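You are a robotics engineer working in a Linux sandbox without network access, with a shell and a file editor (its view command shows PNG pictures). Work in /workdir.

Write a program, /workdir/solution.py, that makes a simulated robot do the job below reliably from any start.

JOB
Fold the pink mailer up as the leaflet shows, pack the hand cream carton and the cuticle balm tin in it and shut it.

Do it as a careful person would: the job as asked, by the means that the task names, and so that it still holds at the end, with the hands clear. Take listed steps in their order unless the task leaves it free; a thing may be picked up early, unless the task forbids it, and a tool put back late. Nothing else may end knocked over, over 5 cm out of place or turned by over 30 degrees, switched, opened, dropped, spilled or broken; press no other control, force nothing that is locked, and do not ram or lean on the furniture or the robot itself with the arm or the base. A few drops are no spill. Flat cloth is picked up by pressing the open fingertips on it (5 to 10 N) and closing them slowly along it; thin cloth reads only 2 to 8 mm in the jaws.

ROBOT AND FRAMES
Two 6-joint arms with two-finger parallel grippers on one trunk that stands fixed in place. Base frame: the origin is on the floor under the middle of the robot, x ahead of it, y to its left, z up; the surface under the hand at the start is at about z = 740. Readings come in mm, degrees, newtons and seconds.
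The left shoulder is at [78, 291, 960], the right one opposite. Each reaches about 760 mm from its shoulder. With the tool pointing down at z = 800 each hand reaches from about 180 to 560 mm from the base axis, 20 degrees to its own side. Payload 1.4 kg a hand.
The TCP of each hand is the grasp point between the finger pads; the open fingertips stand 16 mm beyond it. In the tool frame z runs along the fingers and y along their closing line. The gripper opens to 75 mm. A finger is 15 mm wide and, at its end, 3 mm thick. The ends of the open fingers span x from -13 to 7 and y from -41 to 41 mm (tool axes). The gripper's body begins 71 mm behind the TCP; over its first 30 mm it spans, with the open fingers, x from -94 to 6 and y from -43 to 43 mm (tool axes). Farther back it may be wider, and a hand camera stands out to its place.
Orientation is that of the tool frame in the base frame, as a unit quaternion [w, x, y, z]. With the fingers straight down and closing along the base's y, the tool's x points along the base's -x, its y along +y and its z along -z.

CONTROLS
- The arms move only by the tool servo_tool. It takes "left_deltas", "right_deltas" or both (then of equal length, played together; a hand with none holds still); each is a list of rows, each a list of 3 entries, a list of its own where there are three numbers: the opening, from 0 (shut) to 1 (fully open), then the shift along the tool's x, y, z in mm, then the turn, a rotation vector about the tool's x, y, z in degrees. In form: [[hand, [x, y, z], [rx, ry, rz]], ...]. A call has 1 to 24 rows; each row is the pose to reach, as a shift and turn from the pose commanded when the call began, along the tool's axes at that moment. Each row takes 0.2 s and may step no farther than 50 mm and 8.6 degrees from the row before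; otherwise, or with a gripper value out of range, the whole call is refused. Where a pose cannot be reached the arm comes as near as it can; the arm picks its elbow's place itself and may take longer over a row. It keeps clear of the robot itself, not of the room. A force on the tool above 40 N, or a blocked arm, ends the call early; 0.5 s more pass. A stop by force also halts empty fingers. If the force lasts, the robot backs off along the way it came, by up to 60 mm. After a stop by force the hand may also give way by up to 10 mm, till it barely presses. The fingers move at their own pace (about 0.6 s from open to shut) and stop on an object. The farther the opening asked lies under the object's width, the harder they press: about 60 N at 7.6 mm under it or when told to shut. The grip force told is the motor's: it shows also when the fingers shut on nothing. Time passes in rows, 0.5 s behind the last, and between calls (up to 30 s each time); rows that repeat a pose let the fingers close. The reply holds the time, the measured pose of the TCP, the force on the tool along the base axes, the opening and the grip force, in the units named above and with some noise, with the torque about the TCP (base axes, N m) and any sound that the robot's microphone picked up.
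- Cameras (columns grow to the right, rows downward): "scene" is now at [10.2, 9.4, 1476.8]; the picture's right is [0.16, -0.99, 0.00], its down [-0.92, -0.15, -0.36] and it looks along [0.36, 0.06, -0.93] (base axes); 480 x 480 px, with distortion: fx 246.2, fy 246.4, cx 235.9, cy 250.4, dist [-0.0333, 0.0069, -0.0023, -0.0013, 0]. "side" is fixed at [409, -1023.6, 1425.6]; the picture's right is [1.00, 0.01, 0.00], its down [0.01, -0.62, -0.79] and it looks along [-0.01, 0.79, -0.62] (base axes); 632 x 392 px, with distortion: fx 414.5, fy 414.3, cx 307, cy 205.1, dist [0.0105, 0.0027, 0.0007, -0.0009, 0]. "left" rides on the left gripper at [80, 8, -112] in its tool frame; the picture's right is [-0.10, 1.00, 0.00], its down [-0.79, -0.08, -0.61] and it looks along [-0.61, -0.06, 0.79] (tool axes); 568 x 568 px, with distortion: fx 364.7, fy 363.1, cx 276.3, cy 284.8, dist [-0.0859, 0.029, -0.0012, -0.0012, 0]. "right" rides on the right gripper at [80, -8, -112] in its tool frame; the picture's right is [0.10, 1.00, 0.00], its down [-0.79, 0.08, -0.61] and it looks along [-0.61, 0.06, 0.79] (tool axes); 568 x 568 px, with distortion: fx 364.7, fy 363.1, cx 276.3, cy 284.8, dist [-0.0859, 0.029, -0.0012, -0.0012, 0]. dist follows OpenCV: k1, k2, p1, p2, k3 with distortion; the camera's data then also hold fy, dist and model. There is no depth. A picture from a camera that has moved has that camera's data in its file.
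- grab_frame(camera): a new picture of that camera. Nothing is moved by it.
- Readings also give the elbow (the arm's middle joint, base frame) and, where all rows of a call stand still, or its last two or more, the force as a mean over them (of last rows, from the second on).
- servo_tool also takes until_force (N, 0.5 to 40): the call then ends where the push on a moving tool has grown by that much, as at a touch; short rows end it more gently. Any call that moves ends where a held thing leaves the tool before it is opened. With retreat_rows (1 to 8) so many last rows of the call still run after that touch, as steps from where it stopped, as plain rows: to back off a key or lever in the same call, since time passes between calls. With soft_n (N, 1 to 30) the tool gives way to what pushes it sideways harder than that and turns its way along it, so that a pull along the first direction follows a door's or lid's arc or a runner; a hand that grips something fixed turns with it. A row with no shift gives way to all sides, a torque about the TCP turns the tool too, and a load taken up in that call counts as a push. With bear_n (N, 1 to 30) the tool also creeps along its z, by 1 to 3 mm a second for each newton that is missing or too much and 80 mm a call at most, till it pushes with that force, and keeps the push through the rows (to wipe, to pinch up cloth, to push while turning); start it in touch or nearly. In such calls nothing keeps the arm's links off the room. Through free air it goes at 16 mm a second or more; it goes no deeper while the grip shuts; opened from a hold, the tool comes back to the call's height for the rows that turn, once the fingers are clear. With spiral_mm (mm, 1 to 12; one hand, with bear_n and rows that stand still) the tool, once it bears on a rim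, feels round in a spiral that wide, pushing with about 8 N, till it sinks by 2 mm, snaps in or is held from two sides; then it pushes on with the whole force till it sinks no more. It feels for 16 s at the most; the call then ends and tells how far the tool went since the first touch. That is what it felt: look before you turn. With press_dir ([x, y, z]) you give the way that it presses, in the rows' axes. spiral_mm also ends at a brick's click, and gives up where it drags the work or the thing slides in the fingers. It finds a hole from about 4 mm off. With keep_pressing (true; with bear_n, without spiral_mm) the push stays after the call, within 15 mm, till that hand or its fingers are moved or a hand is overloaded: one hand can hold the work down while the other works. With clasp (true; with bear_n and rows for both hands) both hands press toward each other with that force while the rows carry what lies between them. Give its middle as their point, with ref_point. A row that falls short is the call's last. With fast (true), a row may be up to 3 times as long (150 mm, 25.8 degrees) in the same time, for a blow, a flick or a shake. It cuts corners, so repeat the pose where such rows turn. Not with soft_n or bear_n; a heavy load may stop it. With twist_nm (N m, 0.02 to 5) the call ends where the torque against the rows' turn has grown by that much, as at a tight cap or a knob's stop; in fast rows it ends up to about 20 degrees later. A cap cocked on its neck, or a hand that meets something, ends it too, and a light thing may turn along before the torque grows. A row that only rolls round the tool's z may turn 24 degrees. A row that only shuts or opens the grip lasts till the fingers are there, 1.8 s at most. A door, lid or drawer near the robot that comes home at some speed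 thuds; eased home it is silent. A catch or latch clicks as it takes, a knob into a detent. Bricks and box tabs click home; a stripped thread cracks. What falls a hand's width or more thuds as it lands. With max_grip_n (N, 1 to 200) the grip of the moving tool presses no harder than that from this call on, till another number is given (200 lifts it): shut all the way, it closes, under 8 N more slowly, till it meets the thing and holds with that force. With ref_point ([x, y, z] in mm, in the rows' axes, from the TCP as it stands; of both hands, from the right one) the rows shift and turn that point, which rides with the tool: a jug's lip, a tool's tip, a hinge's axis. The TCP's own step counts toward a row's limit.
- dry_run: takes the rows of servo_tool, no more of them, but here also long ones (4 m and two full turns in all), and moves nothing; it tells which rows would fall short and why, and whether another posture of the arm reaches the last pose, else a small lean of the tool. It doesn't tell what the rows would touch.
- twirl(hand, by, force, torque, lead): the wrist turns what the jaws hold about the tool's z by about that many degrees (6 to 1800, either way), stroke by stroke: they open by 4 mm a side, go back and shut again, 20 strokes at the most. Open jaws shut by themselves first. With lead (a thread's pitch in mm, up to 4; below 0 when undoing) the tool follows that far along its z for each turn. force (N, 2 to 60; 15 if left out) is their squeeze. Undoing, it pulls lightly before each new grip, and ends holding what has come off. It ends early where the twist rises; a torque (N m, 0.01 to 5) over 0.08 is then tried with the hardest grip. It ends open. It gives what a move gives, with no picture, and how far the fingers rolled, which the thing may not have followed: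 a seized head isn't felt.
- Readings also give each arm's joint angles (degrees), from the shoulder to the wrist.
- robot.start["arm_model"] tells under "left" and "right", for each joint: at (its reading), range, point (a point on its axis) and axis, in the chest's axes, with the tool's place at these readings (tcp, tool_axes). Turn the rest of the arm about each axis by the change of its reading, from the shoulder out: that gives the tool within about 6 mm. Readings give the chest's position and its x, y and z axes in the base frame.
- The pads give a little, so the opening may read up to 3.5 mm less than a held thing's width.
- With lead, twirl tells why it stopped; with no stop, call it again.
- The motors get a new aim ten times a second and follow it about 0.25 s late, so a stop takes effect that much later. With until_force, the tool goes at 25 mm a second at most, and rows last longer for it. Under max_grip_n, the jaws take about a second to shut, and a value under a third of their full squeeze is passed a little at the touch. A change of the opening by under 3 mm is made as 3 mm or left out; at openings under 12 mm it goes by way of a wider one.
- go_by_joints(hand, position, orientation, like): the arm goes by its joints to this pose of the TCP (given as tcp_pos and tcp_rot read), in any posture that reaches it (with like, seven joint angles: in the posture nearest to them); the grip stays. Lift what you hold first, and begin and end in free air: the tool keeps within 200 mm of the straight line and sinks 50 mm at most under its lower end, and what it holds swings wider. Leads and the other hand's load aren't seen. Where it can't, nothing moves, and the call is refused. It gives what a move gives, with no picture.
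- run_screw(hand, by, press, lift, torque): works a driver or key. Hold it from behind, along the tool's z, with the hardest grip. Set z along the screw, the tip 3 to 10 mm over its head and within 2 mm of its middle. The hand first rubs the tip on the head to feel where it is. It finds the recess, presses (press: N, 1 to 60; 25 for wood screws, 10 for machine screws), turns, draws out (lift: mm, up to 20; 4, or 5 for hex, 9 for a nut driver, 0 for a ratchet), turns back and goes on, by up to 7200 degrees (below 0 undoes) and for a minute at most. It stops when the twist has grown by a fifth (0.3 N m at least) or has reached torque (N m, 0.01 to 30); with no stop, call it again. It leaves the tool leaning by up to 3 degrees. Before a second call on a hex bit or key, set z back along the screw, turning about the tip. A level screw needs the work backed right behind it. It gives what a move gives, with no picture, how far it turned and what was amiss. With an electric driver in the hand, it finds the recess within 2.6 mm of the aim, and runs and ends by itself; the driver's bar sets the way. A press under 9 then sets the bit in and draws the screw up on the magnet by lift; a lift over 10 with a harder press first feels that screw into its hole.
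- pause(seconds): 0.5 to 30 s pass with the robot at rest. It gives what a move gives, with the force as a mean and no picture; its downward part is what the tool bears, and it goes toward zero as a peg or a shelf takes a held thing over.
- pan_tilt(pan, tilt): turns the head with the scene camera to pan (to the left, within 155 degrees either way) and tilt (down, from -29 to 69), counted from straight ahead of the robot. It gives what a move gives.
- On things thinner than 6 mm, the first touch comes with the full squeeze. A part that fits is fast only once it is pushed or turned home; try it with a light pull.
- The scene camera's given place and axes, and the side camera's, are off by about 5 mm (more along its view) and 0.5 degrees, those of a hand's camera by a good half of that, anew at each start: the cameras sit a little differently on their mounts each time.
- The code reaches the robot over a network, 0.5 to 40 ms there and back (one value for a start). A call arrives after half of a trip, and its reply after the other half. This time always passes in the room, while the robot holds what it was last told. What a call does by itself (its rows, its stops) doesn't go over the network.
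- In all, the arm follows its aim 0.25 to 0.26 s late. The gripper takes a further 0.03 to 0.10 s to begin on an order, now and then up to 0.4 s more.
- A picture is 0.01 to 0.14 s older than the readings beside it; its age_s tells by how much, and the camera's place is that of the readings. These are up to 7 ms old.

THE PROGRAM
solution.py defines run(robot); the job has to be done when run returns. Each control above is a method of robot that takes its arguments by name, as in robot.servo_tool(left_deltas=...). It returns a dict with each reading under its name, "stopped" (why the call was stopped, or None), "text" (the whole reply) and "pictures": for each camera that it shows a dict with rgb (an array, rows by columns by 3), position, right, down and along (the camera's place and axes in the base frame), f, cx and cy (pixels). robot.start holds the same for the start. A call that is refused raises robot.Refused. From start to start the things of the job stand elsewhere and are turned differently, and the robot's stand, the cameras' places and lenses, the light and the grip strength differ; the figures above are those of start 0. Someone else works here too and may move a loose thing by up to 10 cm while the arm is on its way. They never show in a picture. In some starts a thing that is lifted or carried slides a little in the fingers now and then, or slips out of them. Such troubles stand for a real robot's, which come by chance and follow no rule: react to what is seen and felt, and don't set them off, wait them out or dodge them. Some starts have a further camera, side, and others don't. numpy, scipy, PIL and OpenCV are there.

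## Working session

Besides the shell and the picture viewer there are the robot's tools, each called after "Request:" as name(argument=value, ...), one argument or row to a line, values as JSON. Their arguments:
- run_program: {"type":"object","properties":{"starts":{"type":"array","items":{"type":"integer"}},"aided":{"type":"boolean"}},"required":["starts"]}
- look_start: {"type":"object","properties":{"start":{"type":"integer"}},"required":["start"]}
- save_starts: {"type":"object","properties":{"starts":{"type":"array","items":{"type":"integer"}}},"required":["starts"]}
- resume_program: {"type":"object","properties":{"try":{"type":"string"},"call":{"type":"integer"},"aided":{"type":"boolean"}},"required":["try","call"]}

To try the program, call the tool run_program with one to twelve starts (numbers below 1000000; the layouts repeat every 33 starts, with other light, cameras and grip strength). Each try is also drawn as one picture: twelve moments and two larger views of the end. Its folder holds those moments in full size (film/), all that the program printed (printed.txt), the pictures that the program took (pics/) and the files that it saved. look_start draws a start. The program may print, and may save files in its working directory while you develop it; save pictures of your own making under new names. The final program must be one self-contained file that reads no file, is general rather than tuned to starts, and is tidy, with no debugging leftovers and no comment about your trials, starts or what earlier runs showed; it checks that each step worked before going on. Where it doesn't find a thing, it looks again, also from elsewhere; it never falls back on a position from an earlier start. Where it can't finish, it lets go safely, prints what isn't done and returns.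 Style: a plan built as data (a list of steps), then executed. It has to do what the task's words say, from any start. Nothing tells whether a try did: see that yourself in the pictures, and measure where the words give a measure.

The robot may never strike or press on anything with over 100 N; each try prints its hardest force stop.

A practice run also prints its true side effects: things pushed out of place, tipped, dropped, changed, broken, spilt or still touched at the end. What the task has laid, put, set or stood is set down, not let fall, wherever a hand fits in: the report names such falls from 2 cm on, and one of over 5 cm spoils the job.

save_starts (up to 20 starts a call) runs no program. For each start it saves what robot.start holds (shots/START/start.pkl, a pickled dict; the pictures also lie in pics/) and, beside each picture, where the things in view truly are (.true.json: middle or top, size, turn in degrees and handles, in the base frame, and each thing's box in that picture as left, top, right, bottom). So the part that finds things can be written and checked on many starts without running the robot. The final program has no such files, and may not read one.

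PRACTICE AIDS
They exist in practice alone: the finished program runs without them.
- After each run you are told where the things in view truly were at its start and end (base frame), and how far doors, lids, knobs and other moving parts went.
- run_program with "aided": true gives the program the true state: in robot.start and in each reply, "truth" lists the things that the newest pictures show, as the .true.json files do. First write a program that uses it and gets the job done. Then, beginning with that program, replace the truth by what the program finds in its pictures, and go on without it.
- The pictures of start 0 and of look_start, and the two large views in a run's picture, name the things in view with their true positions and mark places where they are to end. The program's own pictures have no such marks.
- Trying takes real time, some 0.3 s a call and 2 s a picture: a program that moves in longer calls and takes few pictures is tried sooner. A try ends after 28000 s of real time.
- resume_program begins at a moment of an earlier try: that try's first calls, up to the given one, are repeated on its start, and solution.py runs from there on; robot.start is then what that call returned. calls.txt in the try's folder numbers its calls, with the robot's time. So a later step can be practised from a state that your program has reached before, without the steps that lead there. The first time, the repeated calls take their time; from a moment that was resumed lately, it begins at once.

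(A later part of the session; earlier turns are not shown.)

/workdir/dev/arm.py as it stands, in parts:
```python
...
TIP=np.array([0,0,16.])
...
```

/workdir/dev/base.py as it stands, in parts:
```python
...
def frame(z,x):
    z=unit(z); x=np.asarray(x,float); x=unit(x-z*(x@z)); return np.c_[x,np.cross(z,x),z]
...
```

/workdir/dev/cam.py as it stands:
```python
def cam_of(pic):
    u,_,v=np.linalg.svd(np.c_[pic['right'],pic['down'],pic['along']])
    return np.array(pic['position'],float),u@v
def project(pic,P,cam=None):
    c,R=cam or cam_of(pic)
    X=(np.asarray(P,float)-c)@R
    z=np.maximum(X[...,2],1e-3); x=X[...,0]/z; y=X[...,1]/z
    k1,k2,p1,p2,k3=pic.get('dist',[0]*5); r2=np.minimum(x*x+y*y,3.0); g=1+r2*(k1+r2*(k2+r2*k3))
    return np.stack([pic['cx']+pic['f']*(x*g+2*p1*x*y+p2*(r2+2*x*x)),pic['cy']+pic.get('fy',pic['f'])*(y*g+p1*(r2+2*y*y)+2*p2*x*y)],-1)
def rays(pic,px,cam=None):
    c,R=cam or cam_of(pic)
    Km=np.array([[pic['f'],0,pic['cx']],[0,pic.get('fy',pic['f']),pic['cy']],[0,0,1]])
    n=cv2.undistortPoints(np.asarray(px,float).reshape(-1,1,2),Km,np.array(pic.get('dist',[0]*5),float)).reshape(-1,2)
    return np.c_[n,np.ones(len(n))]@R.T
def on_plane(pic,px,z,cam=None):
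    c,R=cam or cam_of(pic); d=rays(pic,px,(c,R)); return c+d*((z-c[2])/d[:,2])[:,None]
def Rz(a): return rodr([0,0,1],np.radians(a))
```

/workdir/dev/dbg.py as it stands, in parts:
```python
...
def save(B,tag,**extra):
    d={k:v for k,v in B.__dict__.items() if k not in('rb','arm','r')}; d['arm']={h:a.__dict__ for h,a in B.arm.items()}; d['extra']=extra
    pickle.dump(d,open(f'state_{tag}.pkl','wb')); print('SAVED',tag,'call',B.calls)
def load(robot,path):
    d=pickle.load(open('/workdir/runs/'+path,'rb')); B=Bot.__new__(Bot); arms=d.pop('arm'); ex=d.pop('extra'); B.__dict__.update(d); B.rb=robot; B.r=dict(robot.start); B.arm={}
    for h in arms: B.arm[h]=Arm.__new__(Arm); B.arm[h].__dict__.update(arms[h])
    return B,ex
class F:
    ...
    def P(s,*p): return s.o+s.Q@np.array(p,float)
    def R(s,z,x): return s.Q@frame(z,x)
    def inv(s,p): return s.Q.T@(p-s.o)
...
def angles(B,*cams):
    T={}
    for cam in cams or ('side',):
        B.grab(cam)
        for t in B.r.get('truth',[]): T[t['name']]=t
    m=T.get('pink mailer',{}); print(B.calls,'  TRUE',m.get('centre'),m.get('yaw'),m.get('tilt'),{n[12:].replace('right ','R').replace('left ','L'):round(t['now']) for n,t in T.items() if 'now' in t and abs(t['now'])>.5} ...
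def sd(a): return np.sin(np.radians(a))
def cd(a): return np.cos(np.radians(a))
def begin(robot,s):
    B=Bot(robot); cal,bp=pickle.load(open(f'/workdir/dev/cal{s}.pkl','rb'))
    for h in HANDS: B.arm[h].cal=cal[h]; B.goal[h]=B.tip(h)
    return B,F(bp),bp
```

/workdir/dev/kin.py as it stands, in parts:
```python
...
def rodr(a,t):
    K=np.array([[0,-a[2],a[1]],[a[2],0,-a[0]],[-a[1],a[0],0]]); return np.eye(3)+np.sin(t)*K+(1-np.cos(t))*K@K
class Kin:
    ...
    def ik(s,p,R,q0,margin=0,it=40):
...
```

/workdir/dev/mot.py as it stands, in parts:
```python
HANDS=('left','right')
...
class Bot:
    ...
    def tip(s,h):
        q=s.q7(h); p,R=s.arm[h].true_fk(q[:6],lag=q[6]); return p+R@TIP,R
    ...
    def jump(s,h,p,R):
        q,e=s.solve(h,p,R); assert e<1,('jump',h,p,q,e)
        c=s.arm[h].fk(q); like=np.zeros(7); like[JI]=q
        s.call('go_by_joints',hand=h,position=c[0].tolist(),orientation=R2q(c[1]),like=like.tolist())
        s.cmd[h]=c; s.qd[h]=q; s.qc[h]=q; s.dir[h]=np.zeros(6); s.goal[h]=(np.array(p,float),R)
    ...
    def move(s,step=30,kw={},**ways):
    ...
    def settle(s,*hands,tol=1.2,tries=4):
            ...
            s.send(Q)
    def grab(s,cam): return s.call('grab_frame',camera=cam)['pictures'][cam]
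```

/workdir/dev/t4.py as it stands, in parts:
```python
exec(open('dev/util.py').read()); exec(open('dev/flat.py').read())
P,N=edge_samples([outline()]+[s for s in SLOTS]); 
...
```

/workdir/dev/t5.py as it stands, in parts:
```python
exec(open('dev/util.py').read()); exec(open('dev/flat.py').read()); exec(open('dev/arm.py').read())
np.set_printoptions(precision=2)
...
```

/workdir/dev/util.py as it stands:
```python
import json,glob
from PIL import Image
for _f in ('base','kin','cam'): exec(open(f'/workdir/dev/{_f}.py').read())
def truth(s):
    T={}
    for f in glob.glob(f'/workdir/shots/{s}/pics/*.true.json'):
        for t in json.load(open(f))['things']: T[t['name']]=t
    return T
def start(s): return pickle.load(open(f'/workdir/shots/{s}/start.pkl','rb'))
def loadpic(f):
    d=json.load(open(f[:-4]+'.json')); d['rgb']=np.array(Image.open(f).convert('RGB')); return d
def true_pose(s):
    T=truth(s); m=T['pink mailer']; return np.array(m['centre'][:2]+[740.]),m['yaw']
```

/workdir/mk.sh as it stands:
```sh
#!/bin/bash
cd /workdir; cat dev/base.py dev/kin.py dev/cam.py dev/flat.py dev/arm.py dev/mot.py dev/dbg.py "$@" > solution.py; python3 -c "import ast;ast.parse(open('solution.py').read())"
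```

Request:
run_program(
  starts=[32],
)

```text
start 32: the program ran to its end; ended at 3 s after 5 calls; force stops 0; side effects: none; picture: runs/012_start32/film.png
truly, at the start (base frame, mm): pink mailer middle [424.0, -33.0, 741.0], turned -81.0 degrees; hand cream carton middle [510.0, 248.0, 750.0], turned -178.0 degrees; pink mailer inside top [427.0, -32.0, 743.0], turned -81.0 degrees; cuticle balm tin middle [546.0, -325.0, 749.0], turned -139.0 degrees; pink mailer left inner wall middle [393.0, 159.0, 741.0], turned to 0.0 degrees (shut 90.0, open 0.0); pink mailer right inner wall middle [454.0, -224.0, 741.0], turned to 0.0 degrees (shut 90.0, open 0.0); pink mailer left wall top middle [399.0, 125.0, 741.0], turned to 0.0 degrees (shut 90.0, open 0.0); pink mailer right wall top middle [448.0, -191.0, 741.0], turned to 0.0 degrees (shut 90.0, open 0.0); pink mailer right front ear middle [356.0, -160.0, 741.0], turned to -0.0 degrees (shut 90.0, open 0.0)
truly, at the end (base frame, mm): pink mailer middle [424.0, -33.0, 741.0], turned -81.0 degrees; hand cream carton middle [510.0, 248.0, 750.0], turned -178.0 degrees; pink mailer inside top [427.0, -32.0, 743.0], turned -81.0 degrees; cuticle balm tin middle [546.0, -325.0, 749.0], turned -139.0 degrees; pink mailer left inner wall middle [393.0, 159.0, 741.0], turned to 0.0 degrees (shut 90.0, open 0.0); pink mailer left wall top middle [399.0, 125.0, 741.0], turned to 0.0 degrees (shut 90.0, open 0.0); pink mailer left outer wall middle [404.0, 91.0, 741.0], turned to -0.0 degrees (shut 90.0, open 0.0); pink mailer right front ear middle [356.0, -160.0, 741.0], turned to -0.0 degrees (shut 90.0, open 0.0); pink mailer front wall middle [337.0, -46.0, 741.0], turned to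 0.0 degrees (shut 90.0, open 0.0); pink mailer right outer wall middle [443.0, -156.0, 741.0], turned to -0.0 degrees (shut 90.0, open 0.0); pink mailer left front ear middle [320.0, 68.0, 741.0], turned to -0.0 degrees (shut 90.0, open 0.0); pink mailer right wall top middle [448.0, -191.0, 741.0], turned to 0.0 degrees (shut 90.0, open 0.0); pink mailer left back ear middle [491.0, 94.0, 741.0], turned to 0.0 degrees (shut 90.0, open 0.0); pink mailer right inner wall middle [454.0, -224.0, 741.0], turned to 0.0 degrees (shut 90.0, open 0.0); pink mailer right back ear middle [527.0, -133.0, 741.0], turned to 0.0 degrees (shut 90.0, open 0.0); pink mailer back wall middle [511.0, -19.0, 741.0], turned to -0.0 degrees (shut 90.0, open 0.0)
truly, parts that move: pink mailer left inner wall turns from 90 (shut) to 0 (open) degrees: 0 at the start, 0 to 0 on the way, 0 at the end; pink mailer right inner wall turns from 90 (shut) to 0 (open) degrees: 0 at the start, 0 to 0 on the way, 0 at the end; pink mailer left wall top turns from 90 (shut) to 0 (open) degrees: 0 at the start, 0 to 0 on the way, 0 at the end; pink mailer right wall top turns from 90 (shut) to 0 (open) degrees: 0 at the start, 0 to 0 on the way, 0 at the end; pink mailer right front ear turns from 90 (shut) to 0 (open) degrees: -0 at the start, -0 to -0 on the way, -0 at the end; pink mailer front wall turns from 90 (shut) to 0 (open) degrees: 0 at the start, 0 to 0 on the way, 0 at the end; pink mailer right outer wall turns from 90 (shut) to 0 (open) degrees: -0 at the start, -0 to -0 on the way, -0 at the end; pink mailer right back ear turns from 90 (shut) to 0 (open) degrees: 0 at the start, 0 to 0 on the way, 0 at the end
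{'stopped': None, 'text': 'left hand would fall short: row 7, 8, 9, 10, 11, 12, 13, 14, 15, 16, 17, 18, 19, 20, 21, 22, 23, 24 (row 7: the arm would meet the other arm; short by 6.0 mm and 0.0 degrees; no clear posture reaches the last pose from here)', 'left hand would fall short': 'row 7, 8, 9, 10, 11, 12, 13, 14, 15, 16, 17, 18, 19, 20, 21, 22, 23, 24 (row 7: the arm would meet the other arm; short by 6.0 mm and 0.0 degrees; no clear posture reaches the last pose from here)'}
{'stopped': None, 'text': 'left hand would fall short: row 7, 8, 9, 10, 11, 12, 13, 14, 15, 16, 17, 18, 19, 20, 21, 22, 23, 24 (row 7: the arm would meet the other arm; short by 6.0 mm and 0.0 degrees; no clear posture reaches the last pose from here)', 'left hand would fall short': 'row 7, 8, 9, 10, 11, 12, 13, 14, 15, 16, 17, 18, 19, 20, 21, 22, 23, 24 (row 7: the arm would meet the other arm; short by 6.0 mm and 0.0 degrees; no clear posture reaches the last pose from here)'}
left hand would fall short: row 1, 2, 3 (row 1: the arm would meet the other arm; short by 86.0 mm and 0.0 degrees; no clear posture reaches the last pose from here)
```

```bash
cd /workdir; cat > dev/e1.py <<'E'
def run(robot):
    B,f,bp=begin(robot,32)
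    RL=f.R([.7,0,-1],[-1,-.3,0]); t=6
    RR=f.R([0,sd(t),-cd(t)],[1,0,0])
    off=RR[:,1]*37.5*np.sign(RR[:,1]@f.Q[:,1])
    fp=lambda v,z:f.P(65,v,z)+off
    def sh(tag): print(B.calls,tag,f.inv(B.tip('right')[0]-off),f.Q.T@B.r['right_wrist_force'])
    B.jump('right',fp(-122,120),RR); B.jump('left',f.P(-110,-20,120),RL)
    B.move(left=[(f.P(-70,-20,15),RL,0)],right=[(fp(-122,10),RR,1)])
    B.settle(*HANDS); sh('')
    B.move(left=[(f.P(-70,-20,-20),)],right=[(fp(-122,-4),)],step=5); sh('down')
    save(B,'a',bp=bp)
    for v,z in ((-110,-3),(-95,-2),(-95,1),(-95,4)): B.move(right=[(fp(v,z),)],step=3); sh((v,z))
    for a in (15,25,40,55):
        B.move(right=[(fp(-56.5-40*cd(a),40*sd(a)),)],step=3); sh(a); angles(B,'right'); save(B,a,bp=bp)
    p=B.tip('right')[0]; B.move(right=[(p+f.Q@[0,-20,20],)],step=5); angles(B,'right')
E
./mk.sh dev/e1.py
```

```text
(no output)
```

Request:
run_program(
  starts=[32],
  aided=true,
)

```text
start 32: the program ran to its end; ended at 21 s after 22 calls; force stops 0; side effects: ac box is still touched; picture: runs/013_start32/film.png
truly, at the start (base frame, mm): pink mailer middle [424.0, -33.0, 741.0], turned -81.0 degrees; hand cream carton middle [510.0, 248.0, 750.0], turned -178.0 degrees; pink mailer inside top [427.0, -32.0, 743.0], turned -81.0 degrees; cuticle balm tin middle [546.0, -325.0, 749.0], turned -139.0 degrees; pink mailer left inner wall middle [393.0, 159.0, 741.0], turned to 0.0 degrees (shut 90.0, open 0.0); pink mailer right inner wall middle [454.0, -224.0, 741.0], turned to 0.0 degrees (shut 90.0, open 0.0); pink mailer left wall top middle [399.0, 125.0, 741.0], turned to 0.0 degrees (shut 90.0, open 0.0); pink mailer right wall top middle [448.0, -191.0, 741.0], turned to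 0.0 degrees (shut 90.0, open 0.0); pink mailer right front ear middle [356.0, -160.0, 741.0], turned to -0.0 degrees (shut 90.0, open 0.0)
truly, at the end (base frame, mm): pink mailer middle [432.0, -39.0, 741.0], turned -79.0 degrees; hand cream carton middle [510.0, 248.0, 750.0], turned -178.0 degrees; pink mailer inside top [436.0, -38.0, 743.0], turned -79.0 degrees; cuticle balm tin middle [546.0, -325.0, 749.0], turned -139.0 degrees; pink mailer left outer wall middle [407.0, 84.0, 742.0], turned to 0.0 degrees (shut 90.0, open 0.0); pink mailer left front ear middle [324.0, 57.0, 742.0], turned to 0.0 degrees (shut 90.0, open 0.0); pink mailer left wall top middle [400.0, 118.0, 742.0], turned to -0.0 degrees (shut 90.0, open 0.0); pink mailer front wall middle [346.0, -56.0, 742.0], turned to 1.3 degrees (shut 90.0, open 0.0); pink mailer right front ear middle [370.0, -169.0, 742.0], turned to 0.0 degrees (shut 90.0, open 0.0); pink mailer left back ear middle [494.0, 91.0, 742.0], turned to 0.0 degrees (shut 90.0, open 0.0); pink mailer left inner wall middle [394.0, 151.0, 742.0], turned to -0.0 degrees (shut 90.0, open 0.0); pink mailer right outer wall middle [456.0, -162.0, 742.0], turned to 0.0 degrees (shut 90.0, open 0.0); pink mailer back wall middle [518.0, -22.0, 742.0], turned to 0.0 degrees (shut 90.0, open 0.0); pink mailer right wall top middle [463.0, -196.0, 742.0], turned to -0.0 degrees (shut 90.0, open 0.0); pink mailer right inner wall middle [470.0, -229.0, 742.0], turned to -0.0 degrees (shut 90.0, open 0.0); pink mailer right back ear middle [539.0, -135.0, 742.0], turned to 0.0 degrees (shut 90.0, open 0.0)
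truly, parts that move: pink mailer left inner wall turns from 90 (shut) to 0 (open) degrees: 0 at the start, 0 to 0 on the way, -0 at the end; pink mailer right inner wall turns from 90 (shut) to 0 (open) degrees: 0 at the start, 0 to 0 on the way, -0 at the end; pink mailer left wall top turns from 90 (shut) to 0 (open) degrees: 0 at the start, 0 to 0 on the way, -0 at the end; pink mailer right wall top turns from 90 (shut) to 0 (open) degrees: 0 at the start, 0 to 0 on the way, -0 at the end; pink mailer right front ear turns from 90 (shut) to 0 (open) degrees: -0 at the start, -0 to -0 on the way, 0 at the end; pink mailer front wall turns from 90 (shut) to 0 (open) degrees: 0 at the start, 0 to 1.3 on the way, 1.3 at the end; pink mailer right outer wall turns from 90 (shut) to 0 (open) degrees: -0 at the start, -0 to 0.1 on the way, 0 at the end; pink mailer left front ear turns from 90 (shut) to 0 (open) degrees: -0 at the start, -0 to -0 on the way, 0 at the end
7  [  65.1 -122.4    9.7] [-0.1  0.1 -1. ]
8 down [  65.  -120.7    0.2] [-0.8 -0.1  6.7]
SAVED a call 8
9 (-110, -3) [  66.2 -116.3   -0.6] [ 0.7 -3.9  1.3]
10 (-95, -2) [  67.6 -113.7   -2.4] [ 1.  -5.1  4. ]
11 (-95, 1) [  70.4 -110.2   -0.8] [ 0.4 -1.3 -1.8]
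12 (-95, 4) [  70.9 -109.4    0.1] [-1.2  0.5 -1.9]
13 15 [ 65.4 -99.1  10.9] [-1.  -0.2 -0.7]
14   TRUE [432.0, -39.0, 741.0] -79.0 0 {'front wall': 1}
SAVED 15 call 14
15 25 [ 63.3 -94.4  15.1] [-0.2 -0.8 -0.9]
16   TRUE [432.0, -39.0, 741.0] -79.0 0 {'front wall': 1}
SAVED 25 call 16
17 40 [ 63.5 -89.1  24.1] [-0.6 -0.1 -2.1]
18   TRUE [432.0, -39.0, 741.0] -79.0 0 {'front wall': 1}
SAVED 40 call 18
19 55 [ 64.5 -81.7  30.9] [ 1.1 -2.3 -0.1]
20   TRUE [432.0, -39.0, 741.0] -79.0 0 {'front wall': 1}
SAVED 55 call 20
22   TRUE [432.0, -39.0, 741.0] -79.0 0 {'front wall': 1}
```

```bash
cd /workdir; cat > dev/e1.py <<'E'
def run(robot):
    B,f,bp=begin(robot,32)
    def W(vi,z,t,w,g=None):
        R=f.R([0,-sd(t),-cd(t)],[1,0,0]); y=R[:,1]*np.sign(R[:,1]@f.Q[:,1])
        return (f.P(30,vi,z)-y*w/2,R,w/75 if g is None else g)
    def tips():
        p,R=B.tip('right'); y=R[:,1]*np.sign(R[:,1]@f.Q[:,1])*B.r['right_gripper_width']/2
        print('   in',f.inv(p+y),'out',f.inv(p-y),'grip',B.r['right_grip_force'],'F',f.Q.T@B.r['right_wrist_force'])
    B.jump('right',*W(-47,120,-1.5,75)[:2])
    B.move(right=[W(-47,12,-1.5,75)]); B.settle('right'); tips()
    B.move(right=[W(-46,-28,-1.5,75)],step=5); tips()
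    B.move(right=[W(-46,-28,-1.5,72,0)]*3,kw=dict(max_grip_n=7)); tips()
    angles(B,'right')
    for t in (2,6,12,18,26):
        B.move(right=[W(-46,-28,t,71,0)],step=6); tips(); angles(B,'right')
        save(B,t,bp=bp)
    B.move(right=[W(-46,-28,t,75)]*3); tips(); angles(B,'right')
    B.move(right=[W(-46,30,t,75)]); angles(B,'right')
E
./mk.sh dev/e1.py
```

```text
(no output)
```

Request:
run_program(
  starts=[32],
  aided=true,
)

```text
start 32: the program ran to its end; ended at 16 s after 19 calls; force stops 0; side effects: none; picture: runs/014_start32/film.png
truly, at the start (base frame, mm): pink mailer middle [424.0, -33.0, 741.0], turned -81.0 degrees; hand cream carton middle [510.0, 248.0, 750.0], turned -178.0 degrees; pink mailer inside top [427.0, -32.0, 743.0], turned -81.0 degrees; cuticle balm tin middle [546.0, -325.0, 749.0], turned -139.0 degrees; pink mailer left inner wall middle [393.0, 159.0, 741.0], turned to 0.0 degrees (shut 90.0, open 0.0); pink mailer right inner wall middle [454.0, -224.0, 741.0], turned to 0.0 degrees (shut 90.0, open 0.0); pink mailer left wall top middle [399.0, 125.0, 741.0], turned to 0.0 degrees (shut 90.0, open 0.0); pink mailer right wall top middle [448.0, -191.0, 741.0], turned to 0.0 degrees (shut 90.0, open 0.0); pink mailer right front ear middle [356.0, -160.0, 741.0], turned to -0.0 degrees (shut 90.0, open 0.0)
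truly, at the end (base frame, mm): pink mailer middle [417.0, -34.0, 742.0], turned -81.0 degrees; hand cream carton middle [510.0, 248.0, 750.0], turned -178.0 degrees; pink mailer inside top [421.0, -34.0, 743.0], turned -81.0 degrees; cuticle balm tin middle [546.0, -325.0, 749.0], turned -139.0 degrees; pink mailer front wall middle [330.0, -48.0, 742.0], turned to 0.1 degrees (shut 90.0, open 0.0); pink mailer right front ear middle [350.0, -162.0, 742.0], turned to 0.0 degrees (shut 90.0, open 0.0); pink mailer right outer wall middle [437.0, -158.0, 742.0], turned to 0.0 degrees (shut 90.0, open 0.0); pink mailer left front ear middle [313.0, 66.0, 742.0], turned to 0.0 degrees (shut 90.0, open 0.0); pink mailer right wall top middle [442.0, -192.0, 742.0], turned to -0.0 degrees (shut 90.0, open 0.0); pink mailer back wall middle [504.0, -20.0, 742.0], turned to -0.1 degrees (shut 90.0, open 0.0); pink mailer left outer wall middle [397.0, 89.0, 742.0], turned to 0.0 degrees (shut 90.0, open 0.0); pink mailer right back ear middle [521.0, -134.0, 742.0], turned to 0.0 degrees (shut 90.0, open 0.0); pink mailer right inner wall middle [448.0, -226.0, 742.0], turned to -0.0 degrees (shut 90.0, open 0.0); pink mailer left wall top middle [392.0, 124.0, 742.0], turned to -0.0 degrees (shut 90.0, open 0.0); pink mailer left back ear middle [484.0, 93.0, 742.0], turned to 0.0 degrees (shut 90.0, open 0.0); pink mailer left inner wall middle [386.0, 157.0, 742.0], turned to -0.0 degrees (shut 90.0, open 0.0)
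truly, parts that move: pink mailer left inner wall turns from 90 (shut) to 0 (open) degrees: 0 at the start, 0 to 0 on the way, -0 at the end; pink mailer right inner wall turns from 90 (shut) to 0 (open) degrees: 0 at the start, 0 to 0 on the way, -0 at the end; pink mailer left wall top turns from 90 (shut) to 0 (open) degrees: 0 at the start, 0 to 0 on the way, -0 at the end; pink mailer right wall top turns from 90 (shut) to 0 (open) degrees: 0 at the start, 0 to 0 on the way, -0 at the end; pink mailer right front ear turns from 90 (shut) to 0 (open) degrees: -0 at the start, -0 to -0 on the way, 0 at the end; pink mailer front wall turns from 90 (shut) to 0 (open) degrees: 0 at the start, 0 to 8.9 on the way, 0.1 at the end; pink mailer right outer wall turns from 90 (shut) to 0 (open) degrees: -0 at the start, -0 to 0.3 on the way, 0 at the end; pink mailer left front ear turns from 90 (shut) to 0 (open) degrees: -0 at the start, -0 to -0 on the way, 0 at the end
   in [ 29.8 -47.6  11.2] out [  29.5 -122.5    9.4] grip 0.0 F [-0.3  1.6  1.9]
   in [ 29.2 -48.3   1.3] out [  29.1 -123.2   -1.1] grip 0.1 F [ 1.2 -5.  19.2]
   in [ 29.2 -49.    1.1] out [  29.  -119.6   -0.8] grip 6.9 F [ 0.5 -6.4 16.9]
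5   TRUE [423.0, -33.0, 741.0] -81.0 0 {}
   in [ 29.3 -48.4   1.3] out [  29.2 -119.     3.2] grip 6.4 F [-0.1 -6.7 16.1]
7   TRUE [423.0, -33.0, 741.0] -81.0 0 {'front wall': 4}
SAVED 2 call 7
   in [ 28.9 -48.    1.3] out [  28.7 -117.8    8.4] grip 4.5 F [ 0.4 -7.4 13.6]
9   TRUE [423.0, -33.0, 741.0] -81.0 0 {'front wall': 9}
SAVED 6 call 9
   in [ 27.9 -51.8   1.8] out [  28.  -102.9   12.1] grip 0.2 F [ 0.2 -4.2 13.3]
11   TRUE [423.0, -32.0, 741.0] -81.0 0 {}
SAVED 12 call 11
   in [ 27.9 -56.1   2.6] out [ 27.9 -87.6  11.9] grip 0.1 F [ 2.1 -5.  10.9]
13   TRUE [420.0, -32.0, 742.0] -81.0 0 {}
SAVED 18 call 13
   in [ 27.5 -69.9   3.3] out [ 27.5 -69.9   3.3] grip 10.0 F [ 1.2 -2.6  5.9]
15   TRUE [414.0, -33.0, 742.0] -81.0 0 {}
SAVED 26 call 15
   in [ 27.8 -66.2   2.3] out [  26.3 -130.2   39.8] grip 0.1 F [-1.9 -1.7  9.3]
17   TRUE [414.0, -33.0, 742.0] -81.0 0 {}
19   TRUE [417.0, -34.0, 742.0] -81.0 0 {}
```

```bash
cd /workdir; cat > dev/e1.py <<'E'
def run(robot):
    B,f,bp=begin(robot,32)
    def W(vi,z,t,w,g=None):
        R=f.R([0,-sd(t),-cd(t)],[1,0,0]); y=R[:,1]*np.sign(R[:,1]@f.Q[:,1])
        return (f.P(30,vi,z)-y*w/2,R,w/75 if g is None else g)
    def tips():
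        p,R=B.tip('right'); y=R[:,1]*np.sign(R[:,1]@f.Q[:,1])*B.r['right_gripper_width']/2
        print('   in',f.inv(p+y),'out',f.inv(p-y),'grip',B.r['right_grip_force'],'F',f.Q.T@B.r['right_wrist_force'])
    B.jump('right',*W(-47,120,-1.5,75)[:2])
    B.move(right=[W(-47,12,-1.5,75)]); B.settle('right'); tips()
    B.move(right=[W(-46,-50,-1.5,75)],step=8); tips()
    B.move(right=[W(-46,-50,-1.5,72,0)]*3,kw=dict(max_grip_n=16)); tips()
    B.grab('right')
    for t in (4,8,12,16,20):
        B.move(right=[W(-46,-50,t,71,0)],step=9); tips(); angles(B,'right')
        save(B,t,bp=bp)
    B.move(right=[W(-46,-50,t,75)]*3); tips(); angles(B,'right')
    B.move(right=[W(-46,30,t,75)]); angles(B,'right')
E
./mk.sh dev/e1.py
```

```text
(no output)
```

Request:
run_program(
  starts=[32],
  aided=true,
)

```text
start 32: the program ran to its end; ended at 14 s after 19 calls; force stops 0; side effects: none; picture: runs/015_start32/film.png
truly, at the start (base frame, mm): pink mailer middle [424.0, -33.0, 741.0], turned -81.0 degrees; hand cream carton middle [510.0, 248.0, 750.0], turned -178.0 degrees; pink mailer inside top [427.0, -32.0, 743.0], turned -81.0 degrees; cuticle balm tin middle [546.0, -325.0, 749.0], turned -139.0 degrees; pink mailer left inner wall middle [393.0, 159.0, 741.0], turned to 0.0 degrees (shut 90.0, open 0.0); pink mailer right inner wall middle [454.0, -224.0, 741.0], turned to 0.0 degrees (shut 90.0, open 0.0); pink mailer left wall top middle [399.0, 125.0, 741.0], turned to 0.0 degrees (shut 90.0, open 0.0); pink mailer right wall top middle [448.0, -191.0, 741.0], turned to 0.0 degrees (shut 90.0, open 0.0); pink mailer right front ear middle [356.0, -160.0, 741.0], turned to -0.0 degrees (shut 90.0, open 0.0)
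truly, at the end (base frame, mm): pink mailer middle [423.0, -33.0, 742.0], turned -81.0 degrees; hand cream carton middle [510.0, 248.0, 750.0], turned -178.0 degrees; pink mailer inside top [427.0, -32.0, 743.0], turned -81.0 degrees; cuticle balm tin middle [546.0, -325.0, 749.0], turned -139.0 degrees; pink mailer front wall middle [337.0, -46.0, 745.0], turned to 5.7 degrees (shut 90.0, open 0.0); pink mailer right front ear middle [356.0, -160.0, 744.0], turned to 0.0 degrees (shut 90.0, open 0.0); pink mailer right outer wall middle [443.0, -156.0, 742.0], turned to 0.0 degrees (shut 90.0, open 0.0); pink mailer left front ear middle [320.0, 67.0, 744.0], turned to 0.0 degrees (shut 90.0, open 0.0); pink mailer right wall top middle [448.0, -191.0, 742.0], turned to -0.0 degrees (shut 90.0, open 0.0); pink mailer back wall middle [510.0, -19.0, 742.0], turned to -0.0 degrees (shut 90.0, open 0.0); pink mailer left outer wall middle [404.0, 91.0, 742.0], turned to 0.0 degrees (shut 90.0, open 0.0); pink mailer right inner wall middle [453.0, -224.0, 742.0], turned to -0.0 degrees (shut 90.0, open 0.0); pink mailer right back ear middle [527.0, -133.0, 742.0], turned to 0.0 degrees (shut 90.0, open 0.0); pink mailer left wall top middle [398.0, 125.0, 742.0], turned to -0.0 degrees (shut 90.0, open 0.0); pink mailer left back ear middle [491.0, 94.0, 742.0], turned to 0.0 degrees (shut 90.0, open 0.0); pink mailer left inner wall middle [393.0, 159.0, 742.0], turned to -0.0 degrees (shut 90.0, open 0.0)
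truly, parts that move: pink mailer left inner wall turns from 90 (shut) to 0 (open) degrees: 0 at the start, 0 to 0 on the way, -0 at the end; pink mailer right inner wall turns from 90 (shut) to 0 (open) degrees: 0 at the start, 0 to 0 on the way, -0 at the end; pink mailer left wall top turns from 90 (shut) to 0 (open) degrees: 0 at the start, 0 to 0 on the way, -0 at the end; pink mailer right wall top turns from 90 (shut) to 0 (open) degrees: 0 at the start, 0 to 0 on the way, -0 at the end; pink mailer right front ear turns from 90 (shut) to 0 (open) degrees: -0 at the start, -0 to -0 on the way, 0 at the end; pink mailer front wall turns from 90 (shut) to 0 (open) degrees: 0 at the start, 0 to 24.7 on the way, 5.7 at the end; pink mailer right outer wall turns from 90 (shut) to 0 (open) degrees: -0 at the start, -0 to -0 on the way, 0 at the end; pink mailer left front ear turns from 90 (shut) to 0 (open) degrees: -0 at the start, -0 to -0 on the way, 0 at the end
   in [ 29.8 -47.6  11.2] out [  29.5 -122.5    9.4] grip 0.0 F [-0.3  1.6  1.9]
   in [ 29.1 -48.5  -0.3] out [  28.9 -123.4   -2.3] grip 0.1 F [ 0.5 -7.9 30.7]
   in [ 29.  -49.1   0.2] out [  28.8 -119.7   -1.8] grip 11.5 F [ 0.1 -8.7 28.9]
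   in [ 29.2 -48.3   0.5] out [  28.9 -118.4    4.6] grip 10.6 F [-1.  -8.8 25.9]
7   TRUE [423.0, -33.0, 741.0] -81.0 0 {'front wall': 6}
SAVED 4 call 7
   in [ 28.8 -48.    0.5] out [  28.6 -117.2    9.7] grip 15.3 F [-2.7 -5.7 23.3]
9   TRUE [423.0, -33.0, 741.0] -81.0 0 {'front wall': 11}
SAVED 8 call 9
   in [ 28.9 -47.7   0.8] out [  28.5 -115.8   14.8] grip 15.3 F [-0.3 -8.5 22.2]
11   TRUE [423.0, -33.0, 741.0] -81.0 0 {'front wall': 16}
SAVED 12 call 11
   in [ 28.9 -47.7   1.3] out [  28.6 -114.1   20.4] grip 12.8 F [ 0.1 -7.2 20.8]
13   TRUE [423.0, -33.0, 741.0] -81.0 0 {'front wall': 21}
SAVED 16 call 13
   in [ 28.9 -47.9   1.3] out [  28.6 -112.6   24.5] grip 10.8 F [-0.7 -3.6 19.4]
15   TRUE [423.0, -33.0, 741.0] -81.0 0 {'front wall': 25}
SAVED 20 call 15
   in [ 28.8 -47.5   1.6] out [  28.2 -117.1   27.2] grip 0.1 F [-3.   0.6 19.6]
17   TRUE [423.0, -33.0, 741.0] -81.0 0 {'front wall': 6}
19   TRUE [423.0, -33.0, 742.0] -81.0 0 {'front wall': 6}
```

```bash
cd /workdir
cat > dev/e1.py <<'E'
def run(robot):
    B,ex=load(robot,'015_start32/state_20.pkl'); f=F(ex['bp']); bp=ex['bp']
    def W(vi,z,t,w,g=None):
        R=f.R([0,-sd(t),-cd(t)],[1,0,0]); y=R[:,1]*np.sign(R[:,1]@f.Q[:,1])
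        return (f.P(30,vi,z)-y*w/2,R,w/75 if g is None else g)
    def tips():
        p,R=B.tip('right'); y=R[:,1]*np.sign(R[:,1]@f.Q[:,1])*B.r['right_gripper_width']/2
        print('   in',f.inv(p+y),'out',f.inv(p-y),'grip',B.r['right_grip_force'])
    t=20
    for k in range(3):
        B.move(right=[W(-46,-50,t,75)]*3); B.move(right=[W(-46,-50,0,75)],step=12); angles(B,'right')
        B.move(right=[W(-46,-50,0,70,0)]*4,kw=dict(max_grip_n=14)); tips()
        w=B.r['right_gripper_width']
        if w<45: break
        B.move(right=[W(-46,-50,t,w-4,0)],step=9); tips(); angles(B,'right')
    angles(B,'right')
    B.move(right=[W(-46,-40,0,40)]*3); angles(B,'right')
    save(B,'a',bp=bp)
E
./mk.sh dev/e1.py
```

```text
(no output)
```

Request:
resume_program(
  try="runs/015_start32",
  call=15,
  aided=true,
)

```text
start 32: the program ran to its end; ended at 33 s after 21 calls; force stops 1, the hardest at 40 N; side effects: ac box is still touched; ac box front is still touched; picture: runs/016_start32/film.png
truly, at the start (base frame, mm): pink mailer middle [424.0, -33.0, 741.0], turned -81.0 degrees; hand cream carton middle [510.0, 248.0, 750.0], turned -178.0 degrees; pink mailer inside top [427.0, -32.0, 743.0], turned -81.0 degrees; cuticle balm tin middle [546.0, -325.0, 749.0], turned -139.0 degrees; pink mailer left inner wall middle [393.0, 159.0, 741.0], turned to 0.0 degrees (shut 90.0, open 0.0); pink mailer right inner wall middle [454.0, -224.0, 741.0], turned to 0.0 degrees (shut 90.0, open 0.0); pink mailer left wall top middle [399.0, 125.0, 741.0], turned to 0.0 degrees (shut 90.0, open 0.0); pink mailer right wall top middle [448.0, -191.0, 741.0], turned to 0.0 degrees (shut 90.0, open 0.0); pink mailer right front ear middle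 [356.0, -160.0, 741.0], turned to -0.0 degrees (shut 90.0, open 0.0)
truly, at the end (base frame, mm): pink mailer middle [427.0, -32.0, 742.0], turned -81.0 degrees; hand cream carton middle [510.0, 248.0, 750.0], turned -178.0 degrees; pink mailer inside top [431.0, -31.0, 743.0], turned -81.0 degrees; cuticle balm tin middle [546.0, -325.0, 749.0], turned -139.0 degrees; pink mailer front wall middle [342.0, -46.0, 749.0], turned to 13.7 degrees (shut 90.0, open 0.0); pink mailer right front ear middle [361.0, -159.0, 749.0], turned to 0.0 degrees (shut 90.0, open 0.0); pink mailer right outer wall middle [447.0, -155.0, 742.0], turned to 0.2 degrees (shut 90.0, open 0.0); pink mailer left front ear middle [324.0, 68.0, 749.0], turned to 0.0 degrees (shut 90.0, open 0.0); pink mailer right wall top middle [452.0, -190.0, 742.0], turned to -0.0 degrees (shut 90.0, open 0.0); pink mailer left outer wall middle [408.0, 92.0, 742.0], turned to 0.1 degrees (shut 90.0, open 0.0); pink mailer back wall middle [514.0, -18.0, 742.0], turned to -0.1 degrees (shut 90.0, open 0.0); pink mailer right inner wall middle [458.0, -224.0, 742.0], turned to -0.0 degrees (shut 90.0, open 0.0); pink mailer right back ear middle [531.0, -132.0, 742.0], turned to 0.0 degrees (shut 90.0, open 0.0); pink mailer left wall top middle [402.0, 126.0, 742.0], turned to -0.0 degrees (shut 90.0, open 0.0); pink mailer left back ear middle [495.0, 95.0, 742.0], turned to 0.0 degrees (shut 90.0, open 0.0); pink mailer left inner wall middle [397.0, 160.0, 742.0], turned to -0.0 degrees (shut 90.0, open 0.0)
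truly, parts that move: pink mailer left inner wall turns from 90 (shut) to 0 (open) degrees: 0 at the start, 0 to 0 on the way, -0 at the end; pink mailer right inner wall turns from 90 (shut) to 0 (open) degrees: 0 at the start, 0 to 0 on the way, -0 at the end; pink mailer left wall top turns from 90 (shut) to 0 (open) degrees: 0 at the start, 0 to 0 on the way, -0 at the end; pink mailer right wall top turns from 90 (shut) to 0 (open) degrees: 0 at the start, 0 to 0 on the way, -0 at the end; pink mailer right front ear turns from 90 (shut) to 0 (open) degrees: -0 at the start, -0 to -0 on the way, 0 at the end; pink mailer front wall turns from 90 (shut) to 0 (open) degrees: 0 at the start, 0 to 33.1 on the way, 13.7 at the end; pink mailer right outer wall turns from 90 (shut) to 0 (open) degrees: -0 at the start, -0 to 0.2 on the way, 0.2 at the end; pink mailer left front ear turns from 90 (shut) to 0 (open) degrees: -0 at the start, -0 to -0 on the way, 0 at the end
18   TRUE [423.0, -33.0, 741.0] -81.0 0 {'front wall': 6}
   in [ 29.6 -48.9   0. ] out [  28.7 -118.7   -0.8] grip 14.5
   in [ 29.1 -48.5   1. ] out [  28.1 -111.6   24.5] grip 9.6
21   TRUE [423.0, -33.0, 741.0] -81.0 0 {'front wall': 31}
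24   TRUE [423.0, -33.0, 741.0] -81.0 0 {'front wall': 10}
  !! 25 ['stops so far: 1, the hardest at 40 N', 'stopped in row 2 (right hand): the force on the tool passed its limit at 40 N (the readings are from after the stop); the commanded pose is now the measured one']
   in [ 33.3 -51.9   4.4] out [  32.2 -119.2    3.1] grip 0.0
  !! 26 ['stops so far: 1, the hardest at 40 N']
   in [ 28.3 -53.5   1.2] out [  27.4 -108.8   22.8] grip 14.2
27   TRUE [427.0, -32.0, 741.0] -81.0 0 {'front wall': 32}
  !! 28 ['stops so far: 1, the hardest at 40 N']
  !! 29 ['stops so far: 1, the hardest at 40 N']
30   TRUE [427.0, -32.0, 742.0] -81.0 0 {'front wall': 10}
  !! 31 ['stops so far: 1, the hardest at 40 N']
   in [ 28.6 -54.2   0. ] out [  27.9 -114.    -0.4] grip 16.2
  !! 32 ['stops so far: 1, the hardest at 40 N']
   in [ 28.4 -52.7   1.1] out [  27.6 -108.    23. ] grip 13.1
33   TRUE [427.0, -32.0, 741.0] -81.0 0 {'front wall': 33}
34   TRUE [427.0, -32.0, 741.0] -81.0 0 {'front wall': 33}
  !! 35 ['stops so far: 1, the hardest at 40 N']
36   TRUE [427.0, -32.0, 742.0] -81.0 0 {'front wall': 14}
SAVED a call 36
```

```bash
cd /workdir
cat > dev/t6.py <<'E'
exec(open('dev/util.py').read()); exec(open('dev/arm.py').read())
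Y,X=np.meshgrid(np.arange(700,-700,-5.),np.arange(1000,50,-5.)); G=np.stack([X,Y,0*X+740],-1)
W=Image.new('RGB',(280*6,190*6))
for s in range(33):
    p=start(s)['pictures']['scene']; px=project(p,G).astype(np.float32); im=cv2.remap(p['rgb'],px[...,0],px[...,1],cv2.INTER_LINEAR)
    for x in (200,300,400,500,600): cv2.line(im,(0,(1000-x)//5),(280 if x in(300,) else 15,(1000-x)//5),(0,0,255),1)
    cv2.line(im,(140,0),(140,190),(0,0,255),1); cv2.putText(im,str(s),(3,15),0,.5,(0,0,0),2)
    W.paste(Image.fromarray(im),(s%6*280,s//6*190))
W.save('v.png')
K=Kin(start(32),'right')
print('tip z=745; lean range (deg; + = tip outward) by radius, for camera inward / sideways / outward')
for r in range(200,701,50):
    o=[]
    for x in ([-1,0,0],[0,1,0]):
        ok=[]
        for l in range(-60,91,5):
            R=rodr([0,1,0],-np.radians(l))@frame([0,0,-1],x); q,e=K.ik(np.array([60+r,-300,745])-R@TIP,R,[0,50,70,50,90,-80*x[1]],2)
            if e<1: ok.append(l)
        o.append((min(ok),max(ok)) if ok else None)
    print(r,o)
E
python3 dev/t6.py
```

```text
tip z=745; lean range (deg; + = tip outward) by radius, for camera inward / sideways / outward
200 [(-55, 30), (-55, 20)]
250 [(-45, 40), (-50, 30)]
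300 [(-35, 55), (-40, 45)]
350 [(-25, 60), (-30, 55)]
400 [(-15, 65), (-25, 60)]
450 [(-5, 70), (-15, 65)]
500 [(5, 75), (0, 70)]
550 [(15, 80), (5, 75)]
600 [(25, 85), (15, 85)]
650 [(40, 90), (35, 90)]
700 [(50, 90), (50, 90)]
```

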